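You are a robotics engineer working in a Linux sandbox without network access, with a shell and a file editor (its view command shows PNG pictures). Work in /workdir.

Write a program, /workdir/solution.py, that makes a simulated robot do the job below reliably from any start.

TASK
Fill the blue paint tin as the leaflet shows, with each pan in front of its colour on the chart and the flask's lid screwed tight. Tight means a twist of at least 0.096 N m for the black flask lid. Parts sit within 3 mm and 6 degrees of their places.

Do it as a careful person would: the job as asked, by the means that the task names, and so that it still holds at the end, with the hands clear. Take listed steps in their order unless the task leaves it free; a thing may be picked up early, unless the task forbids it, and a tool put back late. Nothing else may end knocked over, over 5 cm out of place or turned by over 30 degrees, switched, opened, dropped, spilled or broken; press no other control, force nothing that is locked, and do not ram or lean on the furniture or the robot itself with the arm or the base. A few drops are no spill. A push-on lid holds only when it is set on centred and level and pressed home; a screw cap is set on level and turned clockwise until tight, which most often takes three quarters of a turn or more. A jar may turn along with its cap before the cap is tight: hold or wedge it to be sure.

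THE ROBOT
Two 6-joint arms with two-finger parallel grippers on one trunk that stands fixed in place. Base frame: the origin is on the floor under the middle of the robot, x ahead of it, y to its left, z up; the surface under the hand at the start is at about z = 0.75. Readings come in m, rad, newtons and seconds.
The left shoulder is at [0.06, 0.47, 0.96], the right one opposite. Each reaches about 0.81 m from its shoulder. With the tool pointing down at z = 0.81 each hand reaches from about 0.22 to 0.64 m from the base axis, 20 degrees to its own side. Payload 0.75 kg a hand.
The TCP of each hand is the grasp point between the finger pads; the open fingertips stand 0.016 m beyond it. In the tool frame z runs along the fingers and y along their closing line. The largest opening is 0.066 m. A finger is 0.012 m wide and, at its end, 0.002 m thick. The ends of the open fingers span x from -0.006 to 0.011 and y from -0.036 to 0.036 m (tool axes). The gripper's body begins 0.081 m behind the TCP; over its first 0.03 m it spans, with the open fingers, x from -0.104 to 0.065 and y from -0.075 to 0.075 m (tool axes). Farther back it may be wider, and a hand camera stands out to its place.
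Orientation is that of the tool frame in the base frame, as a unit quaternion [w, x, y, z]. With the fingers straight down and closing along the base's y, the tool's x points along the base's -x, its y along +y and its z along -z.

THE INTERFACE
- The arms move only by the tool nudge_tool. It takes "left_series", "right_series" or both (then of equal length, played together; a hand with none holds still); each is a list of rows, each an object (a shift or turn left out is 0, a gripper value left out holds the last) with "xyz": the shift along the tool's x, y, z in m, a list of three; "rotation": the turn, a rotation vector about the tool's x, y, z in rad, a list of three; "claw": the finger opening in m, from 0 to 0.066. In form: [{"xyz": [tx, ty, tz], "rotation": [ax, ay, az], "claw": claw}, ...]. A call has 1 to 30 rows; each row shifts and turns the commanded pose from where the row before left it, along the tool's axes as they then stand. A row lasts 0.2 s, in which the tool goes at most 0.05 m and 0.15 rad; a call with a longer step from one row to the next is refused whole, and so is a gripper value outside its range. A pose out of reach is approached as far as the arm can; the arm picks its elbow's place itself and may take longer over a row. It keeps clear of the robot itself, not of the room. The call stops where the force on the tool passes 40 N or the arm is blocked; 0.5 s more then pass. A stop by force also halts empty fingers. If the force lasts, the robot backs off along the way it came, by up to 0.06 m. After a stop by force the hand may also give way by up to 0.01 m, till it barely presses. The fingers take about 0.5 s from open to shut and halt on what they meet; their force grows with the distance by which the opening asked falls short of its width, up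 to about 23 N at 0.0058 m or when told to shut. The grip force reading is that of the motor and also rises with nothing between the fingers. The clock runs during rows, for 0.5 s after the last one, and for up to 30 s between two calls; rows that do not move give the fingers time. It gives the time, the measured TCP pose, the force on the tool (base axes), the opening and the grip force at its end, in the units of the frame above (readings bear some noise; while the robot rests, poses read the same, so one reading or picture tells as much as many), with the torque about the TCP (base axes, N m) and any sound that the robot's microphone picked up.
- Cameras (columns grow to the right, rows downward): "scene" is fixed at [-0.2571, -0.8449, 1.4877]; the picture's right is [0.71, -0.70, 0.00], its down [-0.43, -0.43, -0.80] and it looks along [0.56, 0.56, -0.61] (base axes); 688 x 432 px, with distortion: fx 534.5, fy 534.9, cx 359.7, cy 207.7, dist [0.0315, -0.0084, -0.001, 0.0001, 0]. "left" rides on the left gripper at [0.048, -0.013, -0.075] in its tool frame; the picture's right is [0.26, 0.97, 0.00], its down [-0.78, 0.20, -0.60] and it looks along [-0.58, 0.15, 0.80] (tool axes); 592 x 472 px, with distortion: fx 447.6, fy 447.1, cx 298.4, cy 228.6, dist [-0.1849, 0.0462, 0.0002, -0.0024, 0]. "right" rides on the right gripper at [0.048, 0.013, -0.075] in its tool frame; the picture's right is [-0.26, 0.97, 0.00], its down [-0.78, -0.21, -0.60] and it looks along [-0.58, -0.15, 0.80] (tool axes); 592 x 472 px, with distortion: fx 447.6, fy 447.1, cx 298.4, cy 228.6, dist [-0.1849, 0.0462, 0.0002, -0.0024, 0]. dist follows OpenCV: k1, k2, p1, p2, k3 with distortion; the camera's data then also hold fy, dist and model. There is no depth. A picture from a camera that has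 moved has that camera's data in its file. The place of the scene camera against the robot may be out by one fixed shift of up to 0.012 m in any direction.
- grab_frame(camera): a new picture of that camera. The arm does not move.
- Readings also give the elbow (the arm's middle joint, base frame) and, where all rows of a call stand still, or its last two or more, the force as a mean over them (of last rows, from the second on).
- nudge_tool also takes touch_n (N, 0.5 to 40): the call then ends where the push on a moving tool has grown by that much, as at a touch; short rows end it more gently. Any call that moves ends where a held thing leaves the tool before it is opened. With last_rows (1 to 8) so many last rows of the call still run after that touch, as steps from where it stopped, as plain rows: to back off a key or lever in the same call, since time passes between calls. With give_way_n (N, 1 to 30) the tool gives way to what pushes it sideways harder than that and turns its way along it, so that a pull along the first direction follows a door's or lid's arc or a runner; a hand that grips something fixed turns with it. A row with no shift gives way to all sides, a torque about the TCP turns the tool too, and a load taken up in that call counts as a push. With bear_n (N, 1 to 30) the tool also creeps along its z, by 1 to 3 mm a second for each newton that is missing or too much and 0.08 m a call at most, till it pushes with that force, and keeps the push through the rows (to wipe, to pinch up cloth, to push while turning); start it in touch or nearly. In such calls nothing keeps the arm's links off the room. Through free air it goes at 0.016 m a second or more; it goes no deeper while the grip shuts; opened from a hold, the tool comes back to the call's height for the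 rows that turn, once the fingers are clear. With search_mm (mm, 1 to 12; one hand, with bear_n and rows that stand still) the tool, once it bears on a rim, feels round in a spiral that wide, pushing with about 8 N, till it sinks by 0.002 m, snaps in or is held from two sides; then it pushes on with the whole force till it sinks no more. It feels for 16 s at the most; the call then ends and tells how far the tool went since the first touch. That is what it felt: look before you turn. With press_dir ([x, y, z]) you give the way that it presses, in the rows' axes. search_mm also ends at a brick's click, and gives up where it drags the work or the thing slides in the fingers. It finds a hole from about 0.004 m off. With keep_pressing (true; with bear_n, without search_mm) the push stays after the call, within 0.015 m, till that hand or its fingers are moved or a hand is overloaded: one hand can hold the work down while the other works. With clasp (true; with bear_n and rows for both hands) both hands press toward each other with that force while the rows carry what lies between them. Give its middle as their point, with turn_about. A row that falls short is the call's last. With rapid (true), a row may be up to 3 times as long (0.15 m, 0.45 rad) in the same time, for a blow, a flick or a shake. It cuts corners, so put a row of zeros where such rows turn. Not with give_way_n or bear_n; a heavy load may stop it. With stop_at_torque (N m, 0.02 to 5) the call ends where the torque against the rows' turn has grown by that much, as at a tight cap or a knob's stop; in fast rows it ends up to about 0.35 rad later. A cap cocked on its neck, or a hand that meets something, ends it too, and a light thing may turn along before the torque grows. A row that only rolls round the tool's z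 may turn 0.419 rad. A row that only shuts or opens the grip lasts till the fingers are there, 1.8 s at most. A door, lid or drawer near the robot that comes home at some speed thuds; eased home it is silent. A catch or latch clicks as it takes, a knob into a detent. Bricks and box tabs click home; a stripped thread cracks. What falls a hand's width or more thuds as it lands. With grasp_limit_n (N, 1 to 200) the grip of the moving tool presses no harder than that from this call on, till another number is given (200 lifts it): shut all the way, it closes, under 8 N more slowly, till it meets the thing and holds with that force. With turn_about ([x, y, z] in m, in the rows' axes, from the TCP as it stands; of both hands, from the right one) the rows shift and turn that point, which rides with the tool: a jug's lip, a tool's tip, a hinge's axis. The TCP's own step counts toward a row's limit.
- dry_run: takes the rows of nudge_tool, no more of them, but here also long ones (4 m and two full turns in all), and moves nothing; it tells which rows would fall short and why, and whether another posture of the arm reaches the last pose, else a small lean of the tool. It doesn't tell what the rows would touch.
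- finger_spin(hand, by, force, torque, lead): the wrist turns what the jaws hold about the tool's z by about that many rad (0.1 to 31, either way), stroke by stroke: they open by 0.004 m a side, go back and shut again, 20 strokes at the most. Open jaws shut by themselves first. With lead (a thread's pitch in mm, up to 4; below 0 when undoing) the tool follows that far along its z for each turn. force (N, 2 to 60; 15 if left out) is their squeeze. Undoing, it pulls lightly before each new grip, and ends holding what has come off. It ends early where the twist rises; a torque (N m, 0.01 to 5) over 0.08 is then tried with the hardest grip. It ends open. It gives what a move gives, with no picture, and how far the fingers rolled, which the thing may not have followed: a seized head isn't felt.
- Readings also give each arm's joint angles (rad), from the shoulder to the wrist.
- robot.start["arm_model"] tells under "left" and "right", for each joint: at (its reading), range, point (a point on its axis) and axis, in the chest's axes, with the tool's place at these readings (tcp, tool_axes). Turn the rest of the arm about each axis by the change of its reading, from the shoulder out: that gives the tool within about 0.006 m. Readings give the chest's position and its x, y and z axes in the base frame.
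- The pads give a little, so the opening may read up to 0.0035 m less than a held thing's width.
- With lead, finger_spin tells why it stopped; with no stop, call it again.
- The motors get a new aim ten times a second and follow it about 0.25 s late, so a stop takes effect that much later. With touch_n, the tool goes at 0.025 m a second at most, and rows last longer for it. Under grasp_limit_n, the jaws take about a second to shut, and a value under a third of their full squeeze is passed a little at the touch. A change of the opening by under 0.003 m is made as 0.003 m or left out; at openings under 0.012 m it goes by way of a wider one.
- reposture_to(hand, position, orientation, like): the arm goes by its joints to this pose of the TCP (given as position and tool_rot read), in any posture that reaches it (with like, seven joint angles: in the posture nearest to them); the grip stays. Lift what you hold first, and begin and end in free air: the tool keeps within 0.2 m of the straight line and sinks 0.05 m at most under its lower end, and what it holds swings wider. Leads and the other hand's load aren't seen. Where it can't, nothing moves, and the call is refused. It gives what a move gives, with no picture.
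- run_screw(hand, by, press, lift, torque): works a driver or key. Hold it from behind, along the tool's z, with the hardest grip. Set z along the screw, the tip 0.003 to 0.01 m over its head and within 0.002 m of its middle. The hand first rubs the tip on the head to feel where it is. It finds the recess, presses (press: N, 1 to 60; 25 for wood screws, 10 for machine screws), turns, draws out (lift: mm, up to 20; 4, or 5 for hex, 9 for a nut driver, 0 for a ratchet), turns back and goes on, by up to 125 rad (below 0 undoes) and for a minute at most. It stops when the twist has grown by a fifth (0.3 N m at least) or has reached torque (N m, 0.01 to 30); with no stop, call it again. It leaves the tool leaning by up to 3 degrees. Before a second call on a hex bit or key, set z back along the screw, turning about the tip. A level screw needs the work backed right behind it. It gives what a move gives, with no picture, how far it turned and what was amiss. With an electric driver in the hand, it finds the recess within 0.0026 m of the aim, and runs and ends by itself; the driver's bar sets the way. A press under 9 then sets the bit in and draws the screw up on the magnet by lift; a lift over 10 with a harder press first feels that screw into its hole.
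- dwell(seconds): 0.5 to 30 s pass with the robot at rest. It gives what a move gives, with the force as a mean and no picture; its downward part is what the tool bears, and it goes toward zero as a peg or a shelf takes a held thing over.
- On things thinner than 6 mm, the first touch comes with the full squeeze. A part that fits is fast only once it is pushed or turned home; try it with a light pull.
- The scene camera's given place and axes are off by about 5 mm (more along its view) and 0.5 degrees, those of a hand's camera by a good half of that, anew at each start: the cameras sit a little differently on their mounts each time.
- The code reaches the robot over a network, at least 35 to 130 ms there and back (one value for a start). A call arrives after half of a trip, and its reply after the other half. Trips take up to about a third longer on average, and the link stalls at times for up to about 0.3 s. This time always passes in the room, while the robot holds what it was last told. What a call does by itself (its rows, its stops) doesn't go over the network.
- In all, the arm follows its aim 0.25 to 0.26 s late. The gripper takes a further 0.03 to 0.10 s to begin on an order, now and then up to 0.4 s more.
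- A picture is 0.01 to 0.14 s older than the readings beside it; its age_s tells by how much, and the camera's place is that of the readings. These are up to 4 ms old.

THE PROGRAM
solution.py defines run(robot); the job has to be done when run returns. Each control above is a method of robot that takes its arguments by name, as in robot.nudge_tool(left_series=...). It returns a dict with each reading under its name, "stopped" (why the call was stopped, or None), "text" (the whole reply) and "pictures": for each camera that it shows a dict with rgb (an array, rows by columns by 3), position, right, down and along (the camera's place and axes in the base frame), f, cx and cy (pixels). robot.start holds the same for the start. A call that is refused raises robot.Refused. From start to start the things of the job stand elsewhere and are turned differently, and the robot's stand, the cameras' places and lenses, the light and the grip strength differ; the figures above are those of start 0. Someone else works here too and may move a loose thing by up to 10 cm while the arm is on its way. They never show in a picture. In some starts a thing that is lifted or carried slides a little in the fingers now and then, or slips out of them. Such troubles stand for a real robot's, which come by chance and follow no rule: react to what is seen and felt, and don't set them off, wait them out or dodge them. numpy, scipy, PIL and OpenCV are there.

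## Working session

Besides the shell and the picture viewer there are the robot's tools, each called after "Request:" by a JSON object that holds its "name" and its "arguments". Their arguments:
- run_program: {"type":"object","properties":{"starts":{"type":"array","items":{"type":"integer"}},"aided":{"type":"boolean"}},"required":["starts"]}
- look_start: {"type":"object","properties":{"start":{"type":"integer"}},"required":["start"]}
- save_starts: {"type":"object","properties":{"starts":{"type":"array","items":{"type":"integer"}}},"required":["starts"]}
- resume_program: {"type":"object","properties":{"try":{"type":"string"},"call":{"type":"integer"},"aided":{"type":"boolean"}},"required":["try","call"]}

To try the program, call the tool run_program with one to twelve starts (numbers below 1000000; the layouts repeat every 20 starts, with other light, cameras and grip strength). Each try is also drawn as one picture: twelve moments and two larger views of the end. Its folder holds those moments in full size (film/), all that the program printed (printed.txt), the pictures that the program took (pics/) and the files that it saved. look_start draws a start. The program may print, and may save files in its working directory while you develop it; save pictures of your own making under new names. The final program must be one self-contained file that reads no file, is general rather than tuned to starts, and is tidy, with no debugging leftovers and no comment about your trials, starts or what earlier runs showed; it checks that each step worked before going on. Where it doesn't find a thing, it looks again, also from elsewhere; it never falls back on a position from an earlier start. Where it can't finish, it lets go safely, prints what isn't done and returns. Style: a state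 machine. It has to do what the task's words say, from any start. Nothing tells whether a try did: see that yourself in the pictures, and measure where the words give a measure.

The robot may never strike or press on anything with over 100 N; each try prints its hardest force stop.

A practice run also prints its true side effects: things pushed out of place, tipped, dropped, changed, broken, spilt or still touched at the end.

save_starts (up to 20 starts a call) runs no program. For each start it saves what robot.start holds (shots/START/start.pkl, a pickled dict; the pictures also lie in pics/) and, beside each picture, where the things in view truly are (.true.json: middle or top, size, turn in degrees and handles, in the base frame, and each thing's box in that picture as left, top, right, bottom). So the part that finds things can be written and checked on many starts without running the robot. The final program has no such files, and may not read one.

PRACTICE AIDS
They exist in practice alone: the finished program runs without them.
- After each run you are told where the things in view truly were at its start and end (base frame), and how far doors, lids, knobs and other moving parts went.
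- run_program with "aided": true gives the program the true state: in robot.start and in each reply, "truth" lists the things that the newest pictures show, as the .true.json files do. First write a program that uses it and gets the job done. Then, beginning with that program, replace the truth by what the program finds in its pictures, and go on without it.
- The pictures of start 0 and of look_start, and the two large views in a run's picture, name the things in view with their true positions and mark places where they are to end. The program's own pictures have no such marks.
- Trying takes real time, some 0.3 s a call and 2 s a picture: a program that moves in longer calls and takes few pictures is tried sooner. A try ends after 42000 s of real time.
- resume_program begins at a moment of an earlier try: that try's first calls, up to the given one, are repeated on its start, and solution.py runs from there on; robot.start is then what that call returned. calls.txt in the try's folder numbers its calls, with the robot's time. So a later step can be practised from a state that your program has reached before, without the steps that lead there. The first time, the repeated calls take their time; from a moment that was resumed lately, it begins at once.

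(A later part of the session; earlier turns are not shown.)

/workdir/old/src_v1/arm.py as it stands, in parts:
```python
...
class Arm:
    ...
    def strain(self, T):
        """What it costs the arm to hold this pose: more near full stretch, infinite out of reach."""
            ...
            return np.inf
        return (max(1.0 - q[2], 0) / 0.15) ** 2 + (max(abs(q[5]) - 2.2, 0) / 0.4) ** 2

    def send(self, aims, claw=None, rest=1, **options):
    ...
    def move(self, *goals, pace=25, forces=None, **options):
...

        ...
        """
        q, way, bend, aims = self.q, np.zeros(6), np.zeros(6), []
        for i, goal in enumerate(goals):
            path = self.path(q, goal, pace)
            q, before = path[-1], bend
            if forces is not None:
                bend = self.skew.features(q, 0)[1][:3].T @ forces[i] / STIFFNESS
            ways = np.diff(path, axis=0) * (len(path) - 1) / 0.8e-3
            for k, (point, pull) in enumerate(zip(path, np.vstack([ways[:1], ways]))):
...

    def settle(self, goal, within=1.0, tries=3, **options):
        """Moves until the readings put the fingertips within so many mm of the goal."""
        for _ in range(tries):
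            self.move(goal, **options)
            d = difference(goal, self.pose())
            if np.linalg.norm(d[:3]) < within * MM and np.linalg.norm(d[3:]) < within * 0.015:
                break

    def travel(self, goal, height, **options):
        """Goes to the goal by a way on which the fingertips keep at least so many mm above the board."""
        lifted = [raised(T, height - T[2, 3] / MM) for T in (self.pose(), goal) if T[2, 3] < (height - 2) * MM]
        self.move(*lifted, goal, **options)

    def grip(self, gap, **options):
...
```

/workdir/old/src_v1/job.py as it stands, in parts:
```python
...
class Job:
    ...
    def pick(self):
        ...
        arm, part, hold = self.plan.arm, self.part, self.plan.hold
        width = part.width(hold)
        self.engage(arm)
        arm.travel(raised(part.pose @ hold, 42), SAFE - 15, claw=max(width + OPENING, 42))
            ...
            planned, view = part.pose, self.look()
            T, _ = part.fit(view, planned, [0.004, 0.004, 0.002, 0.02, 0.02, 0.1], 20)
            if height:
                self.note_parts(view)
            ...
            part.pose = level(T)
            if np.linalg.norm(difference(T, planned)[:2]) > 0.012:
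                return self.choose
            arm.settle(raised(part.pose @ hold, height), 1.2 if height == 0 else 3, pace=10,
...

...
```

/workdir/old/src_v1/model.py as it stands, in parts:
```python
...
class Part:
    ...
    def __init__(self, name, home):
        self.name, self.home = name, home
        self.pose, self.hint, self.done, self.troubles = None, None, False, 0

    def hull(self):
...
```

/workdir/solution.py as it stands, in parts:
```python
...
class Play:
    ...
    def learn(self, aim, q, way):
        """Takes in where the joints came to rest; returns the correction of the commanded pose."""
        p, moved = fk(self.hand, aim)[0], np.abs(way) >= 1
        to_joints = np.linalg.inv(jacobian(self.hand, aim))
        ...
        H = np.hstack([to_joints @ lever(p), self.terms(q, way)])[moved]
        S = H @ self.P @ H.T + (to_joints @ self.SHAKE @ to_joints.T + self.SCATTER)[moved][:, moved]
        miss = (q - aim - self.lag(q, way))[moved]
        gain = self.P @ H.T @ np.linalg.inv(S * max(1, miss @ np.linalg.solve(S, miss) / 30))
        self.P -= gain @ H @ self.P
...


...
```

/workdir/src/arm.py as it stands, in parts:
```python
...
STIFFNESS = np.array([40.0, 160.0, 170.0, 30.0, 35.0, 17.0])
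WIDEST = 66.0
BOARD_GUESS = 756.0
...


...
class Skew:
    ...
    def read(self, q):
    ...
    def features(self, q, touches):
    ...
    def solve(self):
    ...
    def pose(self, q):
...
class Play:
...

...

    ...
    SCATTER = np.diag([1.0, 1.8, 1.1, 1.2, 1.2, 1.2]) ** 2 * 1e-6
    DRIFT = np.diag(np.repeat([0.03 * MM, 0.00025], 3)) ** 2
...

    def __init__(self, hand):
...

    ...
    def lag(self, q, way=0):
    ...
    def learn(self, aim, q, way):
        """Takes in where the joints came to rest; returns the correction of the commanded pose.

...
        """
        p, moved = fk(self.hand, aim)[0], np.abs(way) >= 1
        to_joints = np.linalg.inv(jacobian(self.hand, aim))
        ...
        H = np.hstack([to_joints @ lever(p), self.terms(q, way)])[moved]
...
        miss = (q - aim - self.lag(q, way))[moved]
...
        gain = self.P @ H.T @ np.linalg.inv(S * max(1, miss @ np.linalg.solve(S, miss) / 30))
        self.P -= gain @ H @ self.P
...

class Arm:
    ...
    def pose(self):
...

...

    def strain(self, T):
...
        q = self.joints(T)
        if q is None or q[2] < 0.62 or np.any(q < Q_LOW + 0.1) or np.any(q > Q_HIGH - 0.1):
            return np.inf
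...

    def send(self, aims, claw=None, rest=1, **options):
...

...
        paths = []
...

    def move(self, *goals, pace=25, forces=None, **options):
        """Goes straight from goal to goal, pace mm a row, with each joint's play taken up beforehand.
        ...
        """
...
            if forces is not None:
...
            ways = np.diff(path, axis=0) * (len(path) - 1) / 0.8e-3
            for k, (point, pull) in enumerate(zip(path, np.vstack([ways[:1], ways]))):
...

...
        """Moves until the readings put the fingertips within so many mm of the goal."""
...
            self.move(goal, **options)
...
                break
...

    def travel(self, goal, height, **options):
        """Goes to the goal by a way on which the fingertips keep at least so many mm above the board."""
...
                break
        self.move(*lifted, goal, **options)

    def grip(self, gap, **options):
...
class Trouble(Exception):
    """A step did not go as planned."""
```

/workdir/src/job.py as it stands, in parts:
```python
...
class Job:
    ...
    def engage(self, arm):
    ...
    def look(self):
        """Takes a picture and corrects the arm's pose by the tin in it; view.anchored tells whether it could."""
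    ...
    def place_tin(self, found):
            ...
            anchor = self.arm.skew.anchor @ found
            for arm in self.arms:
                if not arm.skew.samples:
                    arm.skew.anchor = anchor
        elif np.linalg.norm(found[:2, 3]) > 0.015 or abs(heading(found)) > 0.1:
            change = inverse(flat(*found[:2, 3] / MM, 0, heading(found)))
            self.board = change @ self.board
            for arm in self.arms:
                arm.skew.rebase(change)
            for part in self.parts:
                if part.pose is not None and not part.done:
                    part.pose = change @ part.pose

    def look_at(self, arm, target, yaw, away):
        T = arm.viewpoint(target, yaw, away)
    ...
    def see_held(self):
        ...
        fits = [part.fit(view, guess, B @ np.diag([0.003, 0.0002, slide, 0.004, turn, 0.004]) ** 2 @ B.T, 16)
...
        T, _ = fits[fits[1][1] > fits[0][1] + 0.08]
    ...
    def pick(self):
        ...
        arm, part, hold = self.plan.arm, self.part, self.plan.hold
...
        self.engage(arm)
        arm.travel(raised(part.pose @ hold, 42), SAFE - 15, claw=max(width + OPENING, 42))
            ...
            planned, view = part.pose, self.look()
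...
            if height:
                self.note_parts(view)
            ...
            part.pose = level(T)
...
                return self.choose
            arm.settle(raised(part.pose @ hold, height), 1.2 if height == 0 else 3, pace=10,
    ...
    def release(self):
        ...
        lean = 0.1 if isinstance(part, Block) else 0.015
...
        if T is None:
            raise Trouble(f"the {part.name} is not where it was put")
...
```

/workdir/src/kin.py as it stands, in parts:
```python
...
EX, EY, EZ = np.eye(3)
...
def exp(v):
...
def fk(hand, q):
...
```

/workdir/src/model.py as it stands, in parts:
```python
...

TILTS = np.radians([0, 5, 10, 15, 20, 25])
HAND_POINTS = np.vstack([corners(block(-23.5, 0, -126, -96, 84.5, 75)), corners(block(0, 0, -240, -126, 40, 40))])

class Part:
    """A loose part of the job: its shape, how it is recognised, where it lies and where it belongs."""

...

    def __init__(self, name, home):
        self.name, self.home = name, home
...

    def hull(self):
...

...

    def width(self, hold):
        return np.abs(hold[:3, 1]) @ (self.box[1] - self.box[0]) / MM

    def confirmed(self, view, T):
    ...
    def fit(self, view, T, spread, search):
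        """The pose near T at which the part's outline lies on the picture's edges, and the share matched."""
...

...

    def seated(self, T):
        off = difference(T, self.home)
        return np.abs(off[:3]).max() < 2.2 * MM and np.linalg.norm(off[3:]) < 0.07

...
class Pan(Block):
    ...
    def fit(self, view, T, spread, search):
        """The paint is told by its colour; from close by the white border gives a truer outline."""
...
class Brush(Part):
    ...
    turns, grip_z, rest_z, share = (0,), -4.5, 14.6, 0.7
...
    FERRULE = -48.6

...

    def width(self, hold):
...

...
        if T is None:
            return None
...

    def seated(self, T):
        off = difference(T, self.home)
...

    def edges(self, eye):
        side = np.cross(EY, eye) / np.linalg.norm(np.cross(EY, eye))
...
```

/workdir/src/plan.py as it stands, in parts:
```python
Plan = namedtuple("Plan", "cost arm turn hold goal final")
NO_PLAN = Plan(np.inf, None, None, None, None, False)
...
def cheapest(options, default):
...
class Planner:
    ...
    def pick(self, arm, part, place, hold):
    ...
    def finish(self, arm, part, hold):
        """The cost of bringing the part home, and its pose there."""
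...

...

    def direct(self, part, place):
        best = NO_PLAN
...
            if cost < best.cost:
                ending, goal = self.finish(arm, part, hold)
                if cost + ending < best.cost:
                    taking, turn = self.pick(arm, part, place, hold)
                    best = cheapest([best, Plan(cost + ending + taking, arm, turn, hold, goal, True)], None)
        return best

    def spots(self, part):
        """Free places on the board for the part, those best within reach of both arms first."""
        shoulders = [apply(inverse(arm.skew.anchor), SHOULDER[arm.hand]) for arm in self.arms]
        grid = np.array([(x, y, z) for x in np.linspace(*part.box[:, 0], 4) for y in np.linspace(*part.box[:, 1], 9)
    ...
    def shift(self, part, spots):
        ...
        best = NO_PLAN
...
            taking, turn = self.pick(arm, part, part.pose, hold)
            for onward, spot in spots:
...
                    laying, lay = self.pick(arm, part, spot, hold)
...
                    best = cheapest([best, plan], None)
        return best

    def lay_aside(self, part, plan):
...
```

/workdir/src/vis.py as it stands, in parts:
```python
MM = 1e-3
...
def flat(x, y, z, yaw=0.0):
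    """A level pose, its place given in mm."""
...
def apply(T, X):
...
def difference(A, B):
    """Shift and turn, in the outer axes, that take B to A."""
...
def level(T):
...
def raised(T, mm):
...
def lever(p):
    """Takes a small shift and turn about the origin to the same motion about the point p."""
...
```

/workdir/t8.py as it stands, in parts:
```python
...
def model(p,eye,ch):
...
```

```bash
cd /workdir && grep -o -i '"[a-z_ ]*place[a-z_ ]*"' -r start0/pics/*.json shots/0/pics/*.true.json | sort | uniq -c; python3 - <<'E'
def sub(p,*pairs):
    s=open(p).read()
    for a,b in pairs:
        assert s.count(a)==1,(p,s.count(a),a)
        s=s.replace(a,b)
    open(p,'w').write(s)
sub('src/arm.py',
('''BOARD_GUESS = 756.0
''','''BOARD_GUESS = 756.0
STAND_FRONT, STAND_TOP, OVER_STAND = 0.18, 0.847, 100.0
GRIPPER = MM * np.array([(u * (1 + 0.29 * back), s * min(33 + 0.42 * back, 59), 16 - back)
                         for back in range(0, 92, 5) for u in (-1, 1) for s in (-1, 1)]
                        + [(x, s * y, z) for x, y in ((-100, 22), (52, 28), (18, 74), (-30, 74))
                           for s in (-1, 1) for z in (-80, -95, -110)])
'''),
('''        """Takes in where the joints came to rest; returns the correction of the commanded pose."""
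''','''        """Takes in where the joints came to rest; returns the correction of the commanded pose.

        A miss far beyond the play means that the robot cut a row short, which shifts the commanded pose.
        """
'''),
('''        S = H @ self.P @ H.T + (to_joints @ self.SHAKE @ to_joints.T + self.SCATTER)[moved][:, moved]
        miss = (q - aim - self.lag(q, way))[moved]
''','''        noise = (to_joints @ self.SHAKE @ to_joints.T + self.SCATTER)[moved][:, moved]
        miss = (q - aim - self.lag(q, way))[moved]
        if miss @ np.linalg.solve(H @ self.P @ H.T + noise, miss) > 80:
            self.P[:6, :6] += lever(-p) @ self.JUMP @ lever(-p).T
        S = H @ self.P @ H.T + noise
'''),
('''    DRIFT = np.diag(np.repeat([0.03 * MM, 0.00025], 3)) ** 2
''','''    DRIFT = np.diag(np.repeat([0.03 * MM, 0.00025], 3)) ** 2
    JUMP = np.diag(np.repeat([10 * MM, 0.01], 3)) ** 2
'''),
('''    def strain(self, T):
        """What it costs the arm to hold this pose: more near full stretch, infinite out of reach."""
''','''    def clearance(self, q):
        """By how many mm the open gripper, as commanded, keeps in front of the robot's stand or above it."""
        X = apply(pose(*fk(self.hand, q - self.play.lag(q))), GRIPPER)
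        return np.maximum(X[:, 0] - STAND_FRONT, X[:, 2] - STAND_TOP).min() / MM

    def strain(self, T):
        """What it costs the arm to hold this pose: more near full stretch or its stand, infinite out of reach."""
'''),
('''        return (max(1.0 - q[2], 0) / 0.15) ** 2 + (max(abs(q[5]) - 2.2, 0) / 0.4) ** 2
''','''        excess = [(1.0 - q[2]) / 0.15, (abs(q[5]) - 2.2) / 0.4, (7 - self.clearance(q)) / 1.5]
        return np.sum(np.maximum(excess, 0) ** 2)
'''),
('''    def move(self, *goals, pace=25, forces=None, **options):''','''    def route(self, goals, pace):
        paths = []
        for goal in goals:
            paths.append(self.path(paths[-1][-1] if paths else self.q, goal, pace))
        return paths

    def move(self, *goals, pace=25, forces=None, **options):'''),
('''        q, way, bend, aims = self.q, np.zeros(6), np.zeros(6), []
        for i, goal in enumerate(goals):
            path = self.path(q, goal, pace)
            q, before = path[-1], bend
            if forces is not None:
                bend = self.skew.features(q, 0)[1][:3].T @ forces[i] / STIFFNESS
''','''        way, bend, aims = np.zeros(6), np.zeros(6), []
        for i, path in enumerate(self.route(goals, pace)):
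            before = bend
            if forces is not None:
                bend = self.skew.features(path[-1], 0)[1][:3].T @ forces[i] / STIFFNESS
'''),
('''    def settle(self, goal, within=1.0, tries=3, **options):
        """Moves until the readings put the fingertips within so many mm of the goal."""
        for _ in range(tries):
            self.move(goal, **options)
            d = difference(goal, self.pose())
            if np.linalg.norm(d[:3]) < within * MM and np.linalg.norm(d[3:]) < within * 0.015:
                break
''','''    def settle(self, goal, within, **options):
        """Moves until the readings put the fingertips within so many mm of the goal."""
        for attempt in range(3):
            self.move(goal, **options)
            shift, turn = np.linalg.norm(difference(goal, self.pose()).reshape(2, 3), axis=1)
            if shift < within * MM and turn < within * 0.015:
                break
            if attempt and shift > 5 * MM:
                raise Trouble(f"the {self.hand} hand is held back")
'''),
('''        lifted = [raised(T, height - T[2, 3] / MM) for T in (self.pose(), goal) if T[2, 3] < (height - 2) * MM]
        self.move(*lifted, goal, **options)
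''','''        for level_mm in (height, max(height, OVER_STAND)):
            lifted = [raised(T, level_mm - T[2, 3] / MM) for T in (self.pose(), goal) if T[2, 3] < (level_mm - 2) * MM]
            room = [self.clearance(q) for q in np.vstack(self.route(lifted + [goal], 25))]
            if min(room) > min(room[0], room[-1], 4) - 1:
                break
        self.move(*lifted, goal, **options)
'''))
sub('src/model.py',
('''HAND_POINTS = np.vstack(''','''TILTS = np.radians([0, 5, 10, 15, 20, 25])
HAND_POINTS = np.vstack('''),
('''    """A loose part of the job: its shape, how it is recognised, where it lies and where it belongs."""

''','''    """A loose part of the job: its shape, how it is recognised, where it lies and where it belongs."""

    slides = ((0.001, 0.008), (0.004, 0.15))

'''),
('''        self.pose, self.hint, self.done, self.troubles = None, None, False, 0
''','''        self.pose, self.hint, self.done = None, None, False
        self.troubles, self.failed = 0, []
'''),
('''    def width(self, hold):
        return np.abs(hold[:3, 1]) @ (self.box[1] - self.box[0]) / MM
''','''    def holds(self, side, final):
        """The ways for this side's hand to hold it, each with its cost; more are allowed short of its home."""
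        yaws, tilts = ((-side, side), TILTS) if final else ((-side, 0), np.r_[TILTS, -TILTS[2:4]])
        return [((tilt / 0.2) ** 2 + 5 * (yaw == side), self.hold(yaw * np.pi / 2, tilt)) for yaw in yaws for tilt in tilts]

    def width(self, hold):
        return np.abs(hold[:3, 1]) @ (self.box[1] - self.box[0]) / MM
'''),
('''    def seated(self, T):
        off = difference(T, self.home)
        return np.abs''','''    def fit_resting(self, view, T, spread, search):
        return self.fit(view, T, spread, search)[0]

    def seated(self, T):
        off = difference(T, self.home)
        return np.abs'''),
('''    FERRULE = -48.6

''','''    slides = ((0.0003, 0.008), (0.0005, 0.15))
    FERRULE = -48.6

    def holds(self, side, final):
        """The camera has to face the ferrule. The handle is round, so the hand may lean to either side."""
        return [((tilt / 0.2) ** 2 + (roll / 0.15) ** 2, pose(0 * EZ, exp(roll * EY)) @ self.hold(-np.pi / 2, tilt))
                for roll in (0, 0.15, 0.3, -0.25) for tilt in TILTS]

    def width(self, hold):
        return 2 * self.box[1, 0] / MM

    def fit_resting(self, view, T, spread, search):
        """Its width gives its height only roughly: it lies on the board, on its rests or in the clips."""
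        T, _ = self.fit(view, T, np.r_[spread[:2], 0.006, spread[3:]], search)
        if T is None:
            return None
        z = min((self.box[1, 2], self.rest_z * MM, self.home[2, 3]), key=lambda z: abs(z - T[2, 3]))
        return self.fit(view, raised(level(T), (z - T[2, 3]) / MM), [0.004, 0.004, 0.0002, 0.004, 0.004, 0.05], search)[0]

    def seated(self, T):
        off = difference(T, self.home)
        return np.abs(off[:3]).max() < 1.8 * MM and abs(off[5]) < 0.025

'''))
sub('src/plan.py',
('''TILTS = np.radians([0, 5, 10, 15, 20, 25])
''',''),
('''    def direct(self, part, place):
        best = NO_PLAN
        for arm in self.arms:
            for yaw in (-arm.side * np.pi / 2, arm.side * np.pi / 2):
                for tilt in TILTS:
                    cost, hold = (tilt / 0.2) ** 2 + 5 * (yaw * arm.side > 0), part.hold(yaw, tilt)
                    if cost < best.cost:
                        ending, goal = self.finish(arm, part, hold)
                        if cost + ending < best.cost:
                            taking, turn = self.pick(arm, part, place, hold)
                            best = cheapest([best, Plan(cost + ending + taking, arm, turn, hold, goal, True)], None)
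        return best
''','''    def holds(self, part, final):
        """Each hand's holds on the part with their costs; one that has failed before costs more."""
        return [(cost + 5 * sum(plan.arm is arm and np.allclose(plan.hold, hold, atol=0.1) for plan in part.failed), arm, hold)
                for arm in self.arms for cost, hold in part.holds(arm.side, final)]

    def direct(self, part, place):
        best = NO_PLAN
        for cost, arm, hold in self.holds(part, True):
            if cost < best.cost:
                ending, goal = self.finish(arm, part, hold)
                if cost + ending < best.cost:
                    taking, turn = self.pick(arm, part, place, hold)
                    best = cheapest([best, Plan(cost + ending + taking, arm, turn, hold, goal, True)], None)
        return best
'''),
('''        for arm in self.arms:
            for yaw in (-arm.side * np.pi / 2, 0)[:1 + isinstance(part, Pan)]:
                for tilt in TILTS:
                    hold = part.hold(yaw, tilt)
                    taking, turn = self.pick(arm, part, part.pose, hold)
                    for onward, spot in spots:
                        cost = (tilt / 0.2) ** 2 + taking + onward
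                        if cost < best.cost:
                            laying, lay = self.pick(arm, part, spot, hold)
                            plan = Plan(cost + laying, arm, turn, hold, spot @ flat(0, 0, 0, lay), False)
                            best = cheapest([best, plan], None)
        return best
''','''        for cost, arm, hold in self.holds(part, False):
            taking, turn = self.pick(arm, part, part.pose, hold)
            for onward, spot in spots:
                if cost + taking + onward < best.cost:
                    laying, lay = self.pick(arm, part, spot, hold)
                    plan = Plan(cost + taking + onward + laying, arm, turn, hold, spot @ flat(0, 0, 0, lay), False)
                    best = cheapest([best, plan], None)
        return best
'''))
sub('src/job.py',
('''for slide, turn in ((0.001, 0.008), (0.004, 0.15))]''','''for slide, turn in part.slides]'''),
('''        width = part.width(hold)
        self.engage(arm)''','''        width, strain = part.width(hold), arm.strain(part.pose @ hold)
        self.engage(arm)'''),
('''            T, _ = part.fit(view, planned, [0.004, 0.004, 0.002, 0.02, 0.02, 0.1], 20)
''','''            T = part.fit_resting(view, planned, [0.004, 0.004, 0.002, 0.02, 0.02, 0.1], 20)
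'''),
('''            if np.linalg.norm(difference(T, planned)[:2]) > 0.012:
''','''            if np.linalg.norm(difference(T, planned)[:2]) > 0.012 or arm.strain(part.pose @ hold) > strain + 8:
'''),
('''        T, _ = part.fit(self.look(), part.pose, [0.003, 0.003, 0.003, lean, lean, 0.1], 16)
''','''        T = part.fit_resting(self.look(), part.pose, [0.003, 0.003, 0.003, lean, lean, 0.1], 16)
'''))
E
grep -n "PLAN" runs/017_start7/printed.txt | tail -14 | head -6; awk '/RELEASE brush/{f=1} f' runs/017_start7/printed.txt | head -22 | cut -c1-110
```

```text
178:PLAN teal pan left cost 0.0 tilt 0 final
207:PLAN green pan left cost 0.0 tilt 0 final
234:PLAN brown pan right cost 0.2 tilt 5 final
262:PLAN brush left cost 0.0 tilt 0 final
292:PLAN brush right cost 12.5 tilt 25 final
303:PLAN brush right cost 18.3 tilt 25 final
RELEASE brush
   look 64 left True [ 0.1  0.1 -0.2  0.1 -0.1 -0.3] t 294.4
     fit brush 1.0 [-24.6  26.7  23.3   0.2  -0.   -0. ]
Trouble: the brush does not sit in its place
RECOVER brush
PLAN brush right cost 12.5 tilt 25 final
PICK brush
   look 65 right True [-0.5  0.5  1.   2.9  2.6 -2.5] t 307.5
     fit brush 0.98 [-24.7  26.7  23.   -0.2   0.   -0.1]
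     seen []
     seen []
Trouble: the brush is not where it was
RECOVER brush
SEARCH brush
   look 66 left True [-0.2  0.7 -0.2  1.  -0.6 -1.6] t 319.5
     seen [('brush', [-24, 27, 21])]
PLAN brush right cost 18.3 tilt 25 final
PICK brush
   look 67 right True [ 0.2 -0.1 -0.1  0.3  0.4  0.2] t 331.2
     fit brush 1.0 [-24.7  27.2  22.9  -0.1   0.   -0.1]
     seen []
     seen []
```

View /workdir/start0/pics/000_scene.png

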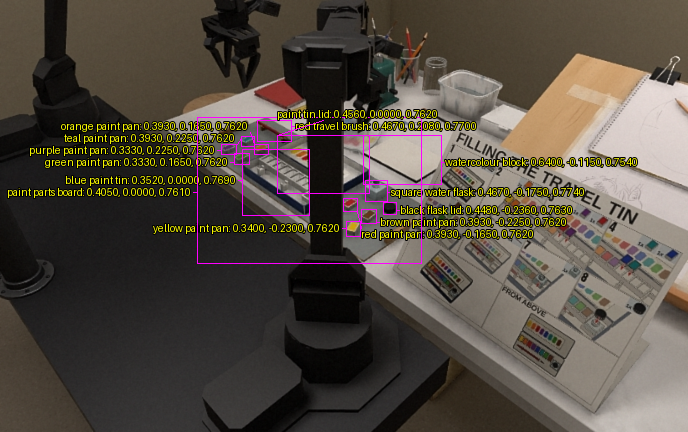

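```bash
cd /workdir && cat build.sh && wc -l src/*.py && cat src/job.py
```

```text
#!/bin/bash
cd /workdir; out=""; for n in "$@"; do out="$out src/$n.py"; done; cat $out > solution.py; python3 -m py_compile solution.py && wc -l solution.py
  311 src/arm.py
   63 src/devlog.py
   32 src/exp1.py
   46 src/exp2.py
   37 src/exp3.py
   35 src/exp4.py
   65 src/exp5.py
   13 src/exp6.py
   25 src/exp7.py
   28 src/exp8.py
   26 src/exp9.py
   12 src/expcap.py
   62 src/find.py
  429 src/job.py
   97 src/kin.py
  275 src/model.py
    7 src/only.py
  102 src/plan.py
   23 src/resume.py
  304 src/vis.py
 1992 total


PARK = {"left": (0.28, 0.42, 1.08), "right": (0.24, -0.38, 1.08)}
TIN_LOOKS = ((0.45, 0.06, 0), (0.38, 0, -0.4), (0.52, 0.14, 0), (0.38, 0.18, 0.3), (0.48, -0.04, -0.6), (0.3, 0.08, 0))
SAFE, CARRY = 60.0, 47.0
ENTRY_OFFSET = 1.8
NO_FORCE = np.zeros((1, 3))
TIGHT = 0.096


def swung(T, point, by):
    """The hand's pose turned about its wrist so that the point moves sideways by so much."""
    wrist = apply(T, -TIP[:3, 3] - HAND * EZ)
    spoke = point - wrist
    by = by - EZ * (by @ spoke) / spoke[2]
    return pose(wrist, exp(np.cross(spoke, by) / (spoke @ spoke))) @ pose(-wrist) @ T


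class Job:
    """The state machine: each state does one step, checks it and returns the next state."""

    def __init__(self, robot):
        self.robot = robot
        self.arms = [Arm(robot, hand) for hand in HANDS]
        self.parts, self.board = [], np.eye(4)
        self.arm, self.part, self.plan, self.held = self.arms[0], None, None, None

    def run(self):
        state = self.prepare
        while state:
            try:
                state = state()
            except (Trouble, self.robot.Refused) as trouble:
                print("Trouble:", trouble)
                state = None if state == self.finish else self.recover if self.part else self.finish

    # Moving between the work and the waiting places

    def waiting_pose(self, arm, y=None):
        x, park_y, z = PARK[arm.hand]
        return inverse(arm.skew.anchor) @ pose([x, park_y if y is None else y, z], facing())

    def gate(self, arm):
        return self.waiting_pose(arm, arm.skew.anchor[1, 3] + arm.side * 0.18)

    def park(self, arm):
        if not arm.parked:
            here = arm.pose()
            arm.move(raised(here, max(SAFE - here[2, 3] / MM, 0)), self.gate(arm), self.waiting_pose(arm), pace=35)
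            arm.parked = True

    def engage(self, arm):
        for other in self.arms:
            if other is not arm:
                self.park(other)
        if arm.parked:
            arm.move(self.gate(arm), pace=35)
        arm.parked, self.arm = False, arm

    # Looking

    def look(self):
        """Takes a picture and corrects the arm's pose by the tin in it; view.anchored tells whether it could."""
        arm, view = self.arm, self.arm.picture()
        bare = view.masked
        for part in self.parts:
            if part.done or (part is self.part and self.held is not None):
                T = part.pose if part.done else arm.pose() @ self.held
                view.cover(apply(inverse(view.T) @ T, part.hull()), 3)
        fit = follow_tin(arm, view) if arm.skew.samples else None
        if fit is None:
            fit = find_tin(view)
            if fit is not None:
                self.place_tin(level(view.T @ fit.C))
        if fit is not None:
            T = inverse(fit.C) @ inverse(arm.mount)
            B = lever(T[:3, 3])
            arm.skew.learn(arm.q, T, B @ fit.covariance @ B.T * 2)
        view.T, view.masked, view.anchored = arm.pose() @ arm.mount, bare, fit is not None
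        return view

    def place_tin(self, found):
        """Takes note of the tin's being found afresh at this pose in the axes used so far."""
        if not self.arm.skew.samples:
            anchor = self.arm.skew.anchor @ found
            for arm in self.arms:
                if not arm.skew.samples:
                    arm.skew.anchor = anchor
        elif np.linalg.norm(found[:2, 3]) > 0.015 or abs(heading(found)) > 0.1:
            change = inverse(flat(*found[:2, 3] / MM, 0, heading(found)))
            self.board = change @ self.board
            for arm in self.arms:
                arm.skew.rebase(change)
            for part in self.parts:
                if part.pose is not None and not part.done:
                    part.pose = change @ part.pose

    def look_at(self, arm, target, yaw, away):
        T = arm.viewpoint(target, yaw, away)
        if T is None:
            return None
        self.engage(arm)
        arm.travel(T, SAFE, claw=WIDEST if self.held is None else None)
        return self.look()

    def seek_tin(self, arm):
        """Looks from above, from one place after another, until the tin is in the picture."""
        for x, y, yaw in TIN_LOOKS:
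            target = apply(inverse(arm.skew.anchor), [x, y, BOARD_GUESS * MM]) / MM
            view = self.look_at(arm, target, yaw * arm.side, 380)
            if view and view.anchored:
                return
        raise Trouble("the paint tin was not found")

    def note_parts(self, view, heights=(0,)):
        """Notes where the picture shows the parts that are still loose; returns those that it shows."""
        seen = []
        for part in self.parts:
            T = None if part.done else find_part(view, part, heights if part is self.part else (0,))
            if T is not None and distance(apply(inverse(self.board), T[None, :3, 3]), BOARD_BOX) < 0.1:
                part.pose = level(T if part.pose is None else part.nearest_turn(T, part.pose))
                seen.append(part)
        return seen

    def see_held(self):
        """Looks at the part in the fingers and at the tin below; returns the part's pose."""
        arm, part = self.arm, self.part
        if not self.holding():
            raise Trouble(f"the {part.name} has left the fingers")
        view = self.look()
        if self.plan.final and not view.anchored:
            self.seek_tin(arm)
            raise Trouble("the tin was not seen where it had been")
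        B, guess = block_diag(self.held[:3, :3].T, self.held[:3, :3].T), arm.pose() @ self.pinched(self.held)
        fits = [part.fit(view, guess, B @ np.diag([0.003, 0.0002, slide, 0.004, turn, 0.004]) ** 2 @ B.T, 16)
                for slide, turn in part.slides]
        T, _ = fits[fits[1][1] > fits[0][1] + 0.08]
        if T is not None:
            self.held = inverse(arm.pose()) @ T
        return arm.pose() @ self.held

    def holding(self):
        return self.held is not None and abs(self.arm.gap + 1 - self.part.width(self.plan.hold)) < 3

    def pinched(self, held):
        """The nearest pose in the fingers that the two flat pads allow."""
        return step(unstep(held @ self.plan.hold) * [1, 0, 1, 0, 1, 0]) @ inverse(self.plan.hold)

    def take_hold(self, T):
        """Shuts the fingers on the part, which lies at T."""
        self.arm.grip(0)
        self.held = self.pinched(inverse(self.arm.pose()) @ T)
        if not self.holding():
            raise Trouble(f"the fingers missed the {self.part.name}")

    def touch(self):
        for arm in self.arms:
            arm.skew.touches += 1

    # States

    def prepare(self):
        """Calibrates the hand cameras and clears the space over the table."""
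        for arm in reversed(self.arms):
            here = arm.pose()
            known = arm.find_mount(View(self.robot.start["pictures"][arm.hand]))
            arm.move(raised(here, max(PARK[arm.hand][2] * 1000 - BOARD_GUESS - 30 - here[2, 3] / MM, 0)),
                     self.waiting_pose(arm), claw=WIDEST)
            arm.parked = True
            for y in (0.3, 0.2, 0.1):
                if not known:
                    arm.move(self.waiting_pose(arm, arm.side * y))
                    known = arm.find_mount(arm.picture())
                    arm.move(self.waiting_pose(arm))
        return self.locate_tin

    def locate_tin(self):
        """Finds the tin and reads from its chart which pan belongs in which well."""
        arm, colours = self.arms[0], None
        self.seek_tin(arm)
        for yaw, y in ((-0.7, 20), (-1.3, 0), (0, 0), (-0.4, -40), (-1.0, 50)):
            if colours is None:
                view = self.look_at(arm, (70, y, 0), yaw, 260)
                colours = read_chart(view) if view and view.anchored else None
        if colours is None:
            raise Trouble("the colour chart could not be read")
        self.parts = [Pan(colour, y) for colour, y in zip(colours, WELL_YS)]
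        self.parts += [Brush("brush", flat(CLIP_X, np.mean(CLIP_YS), CLIP_SEAT + 4.5)),
                       Flask("flask", flat(0, BAY_Y, BAY_FLOOR)), Lid()]
        return self.survey

    def survey(self):
        """Each hand looks over its end of the board."""
        for arm in self.arms:
            for target, yaw, away in (((50, 0, 0), -arm.side * 0.8, 270), ((50, arm.side * 190, 0), -arm.side * 0.3, 260)):
                view = self.look_at(arm, target, yaw, away) if target[1] or not arm.skew.samples else None
                if view:
                    self.note_parts(view)
        return self.choose

    def choose(self):
        """Takes the next part in the leaflet's order and plans its way."""
        self.part = next((part for part in self.parts if not part.done), None)
        if self.part is None:
            return self.inspect
        if self.part.troubles > 10:
            return self.finish
        if self.part.pose is None:
            return self.search
        self.plan = Planner(self.arms, self.parts, self.board).plan(self.part)
        self.part.pose = self.part.pose @ flat(0, 0, 0, self.plan.turn)
        return self.pick

    def search(self):
        """Looks for the part where it was last, then all over the board."""
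        part = self.part
        places = [(x, y) for y in (190, -190, 0, 260, -250, 90, -90) for x in (0, 110)]
        if part.hint is not None:
            places = sorted(places + [tuple(part.hint)], key=lambda place: np.linalg.norm(place - part.hint))
        for turn in (0.3, 0.9):
            for x, y in places:
                for arm in sorted(self.arms, key=lambda arm: -arm.side * y):
                    view = self.look_at(arm, (x, y, 0), -arm.side * turn * (y > -220), 220)
                    if view:
                        break
                if view and part in self.note_parts(view, (0, 10, 20)):
                    return self.choose
        print(f"The {part.name} was not found.")
        return self.finish

    def pick(self):
        """Closes in on the part, looking at it on the way, and takes it."""
        arm, part, hold = self.plan.arm, self.part, self.plan.hold
        width, strain = part.width(hold), arm.strain(part.pose @ hold)
        self.engage(arm)
        arm.travel(raised(part.pose @ hold, 42), SAFE - 15, claw=max(width + OPENING, 42))
        for height in (part.box[1, 2] / MM - part.grip_z + 5, 0):
            planned, view = part.pose, self.look()
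            T = part.fit_resting(view, planned, [0.004, 0.004, 0.002, 0.02, 0.02, 0.1], 20)
            if height:
                self.note_parts(view)
            if T is None or not part.confirmed(view, T):
                part.hint, part.pose = planned[:2, 3] / MM, None
                self.note_parts(view)
                raise Trouble(f"the {part.name} is not where it was")
            part.pose = level(T)
            if np.linalg.norm(difference(T, planned)[:2]) > 0.012 or arm.strain(part.pose @ hold) > strain + 8:
                return self.choose
            arm.settle(raised(part.pose @ hold, height), 1.2 if height == 0 else 3, pace=10,
                       claw=None if height else width + OPENING)
        self.take_hold(part.pose)
        return self.turn if isinstance(part, Lid) and part.on_neck(part.pose) else self.carry

    def carry(self):
        """Brings the part over its goal."""
        arm, part, plan = self.arm, self.part, self.plan
        goal = part.leaning(arm.side, ENTRY_OFFSET, 0) if plan.final and isinstance(part, Block) else plan.goal
        under = -part.box[0, 2] / MM
        over = (52 if isinstance(part, Lid) else 39 + under) - goal[2, 3] / MM
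        arm.travel(raised(goal, over) @ inverse(self.held), CARRY + under + part.grip_z)
        self.see_held()
        if not plan.final:
            return self.set_down
        return self.insert if isinstance(part, Block) else self.lay_in if isinstance(part, Brush) else self.cap

    def set_down(self):
        """Leaves the part on the board for the next hold."""
        arm, goal = self.arm, self.plan.goal
        arm.move(raised(goal, 5) @ inverse(self.held), pace=10)
        self.see_held()
        arm.move(raised(goal, -0.3) @ inverse(self.held), pace=3, forces=NO_FORCE)
        return self.release

    def insert(self):
        """Dips one corner into the recess, slides it against the two walls and lowers the part along them."""
        arm, part = self.arm, self.part
        toward = np.array([-1, arm.side, 0])
        low = part.box[1] * toward
        nook = apply(part.leaning(arm.side, 0, 0), low)
        for wider, farther in ((0, 1.3), (0, 1.6), (0.7, 1.3), (0, 2.2), (1.2, 1.8)):
            entry = ENTRY_OFFSET + wider
            arm.settle(part.leaning(arm.side, entry, -3) @ inverse(self.held), 1.5, pace=8)
            self.see_held()
            for depth in (2.0, 3.5):
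                arm.move(part.leaning(arm.side, entry, depth) @ inverse(self.held), pace=2, forces=NO_FORCE)
                corner = apply(arm.pose() @ self.held, low)
                if corner[2] < nook[2] - 0.8 * MM:
                    break
            slid = swung(arm.pose(), corner, nook - corner + toward * farther * MM)
            sunk = raised(slid, (nook - apply(slid @ self.held, low))[2] / MM - 6.5)
            rocked = [turned(sunk, corner, yaw) for yaw in (0.015, -0.015, 0)]
            arm.move(slid, sunk, *rocked, pace=1.5, forces=[0.3 * toward] * 5)
            self.touch()
            T = self.see_held()
            if T[2, 3] / MM < part.rim - 0.6 and np.linalg.norm(difference(T, part.home)[:2]) < 2 * MM:
                return self.lower if isinstance(part, Flask) else self.release
        raise Trouble(f"the {part.name} does not go in")

    def lower(self):
        """Straightens the flask in the bay and lowers it to the floor."""
        arm, part = self.arm, self.part
        arm.move(raised(part.home, 5) @ inverse(self.held), part.home @ inverse(self.held), pace=2, forces=np.zeros((2, 3)))
        return self.release

    def lay_in(self):
        """Lays the brush into both clips."""
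        arm, part = self.arm, self.part
        arm.settle(raised(part.home, 8) @ inverse(self.held), 0.9, pace=8)
        self.see_held()
        arm.move(raised(part.home, -0.5) @ inverse(self.held), pace=2, forces=NO_FORCE)
        self.touch()
        self.see_held()
        return self.release

    def cap(self):
        """Sets the lid level on the flask's neck."""
        arm, goal = self.arm, self.plan.goal
        for _ in range(4):
            arm.settle(raised(goal, 14) @ inverse(self.held), 1.0, pace=8)
            self.see_held()
            arm.move(raised(goal, 2) @ inverse(self.held), pace=2, forces=NO_FORCE)
            self.touch()
            if self.part.on_thread(self.see_held()):
                return self.turn
        raise Trouble("the lid does not go on the neck")

    def turn(self):
        """One clockwise stroke under a light push, in steps that get shorter once the twist rises.

        The lid is tight when the twist has grown well past the measure, or stays past it while the fingers slip.
        """
        arm, lid = self.arm, self.part
        start, angle = heading(arm.pose() @ self.held), 0.0
        while angle < np.pi and len(lid.twists) < 130:
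            rising = lid.rises(2).max() > 0.6 * TIGHT
            angle += np.radians(5 if rising else 15)
            height = (arm.pose() @ self.held)[2, 3] / MM
            goal = flat(0, BAY_Y, height - 2, start - angle) @ inverse(self.held)
            if arm.strain(goal) > (4 if angle > STROKE else 1e6):
                return self.regrip
            arm.move(goal, pace=11, forces=[-2.5 * rising * EZ])
            lid.twists.append(arm.twist())
            lid.tight = lid.rises(2).min() > 1.7 * TIGHT or lid.rises(6).min() > TIGHT
            if lid.tight:
                self.touch()
                return self.release
        return self.regrip if len(lid.twists) < 130 else self.release

    def regrip(self):
        """Opens the fingers, turns the hand back and takes the lid anew."""
        arm, lid, hold = self.arm, self.part, self.plan.hold
        T = raised(self.plan.goal, 1.5)
        lid.pose, self.held = T, None
        self.touch()
        arm.grip(lid.width(hold) + OPENING)
        arm.move(T @ hold, pace=10)
        self.look()
        if np.linalg.norm(difference(T @ hold, arm.pose())[:3]) > 1.5 * MM:
            arm.settle(T @ hold, 1.5, pace=10)
        self.take_hold(T)
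        return self.turn

    def release(self):
        """Lets go, draws back and looks where the part has come to lie."""
        arm, part = self.arm, self.part
        part.pose, self.held = level(arm.pose() @ self.held), None
        arm.grip(part.width(self.plan.hold) + OPENING - 2)
        arm.move(raised(arm.pose(), 42 if isinstance(part, Brush) else 22))
        if isinstance(part, Brush):
            arm.grip(42)
        lean = 0.1 if isinstance(part, Block) else 0.015
        T = part.fit_resting(self.look(), part.pose, [0.003, 0.003, 0.003, lean, lean, 0.1], 16)
        if T is None:
            raise Trouble(f"the {part.name} is not where it was put")
        part.pose = level(T)
        part.done = self.plan.final and part.seated(T)
        if self.plan.final and not part.done:
            raise Trouble(f"the {part.name} does not sit in its place")
        return self.choose

    def inspect(self):
        """Looks over the filled tin; a part that none of the pictures shows in its place is taken up again."""
        doubted = [part for part in self.parts if not isinstance(part, Flask)]
        arm = self.arms[0]
        for y, yaw, away in ((0, -0.9, 260), (-50, -0.4, 200), (60, -0.4, 200), (-40, -1.3, 200)):
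            view = self.look_at(arm, (10, y, 20), yaw, away) if doubted else None
            for part in list(doubted) if view and view.anchored else ():
                T, _ = part.fit(view, part.home, [0.003, 0.003, 0.0007, 0.01, 0.01, 0.05], 10)
                if T is not None and part.seated(T):
                    doubted.remove(part)
        for part in doubted:
            part.hint, part.pose, part.done = part.home[:2, 3] / MM, None, False
            part.troubles += 4
        return self.choose if doubted else self.finish

    def recover(self):
        """Frees the hand after a step that went wrong, and starts on the part anew."""
        arm, part = self.arm, self.part
        part.troubles += 1
        if part.troubles > 15:
            return self.finish
        if self.holding():
            if isinstance(part, Lid) and part.on_neck(arm.pose() @ self.held):
                return self.release
            if part.troubles % 3 == 0 or part.troubles > 10:
                self.plan = Planner(self.arms, self.parts, self.board).lay_aside(part, self.plan)
            return self.carry
        if self.held is not None:
            part.hint, part.pose, self.held = arm.pose()[:2, 3] / MM, None, None
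        if arm.gap < 38:
            arm.grip(arm.gap + OPENING)
        return self.choose

    def finish(self):
        """Takes the hands clear and tells what is left undone."""
        if self.held is not None:
            self.arm.grip(self.arm.gap + OPENING)
        for part in self.parts:
            if not part.done:
                print(f"Not done: the {part.name}.")
        if not self.parts:
            print("Not done: the whole job.")
        for arm in self.arms:
            self.park(arm)
        return None


def run(robot):
    Job(robot).run()
```

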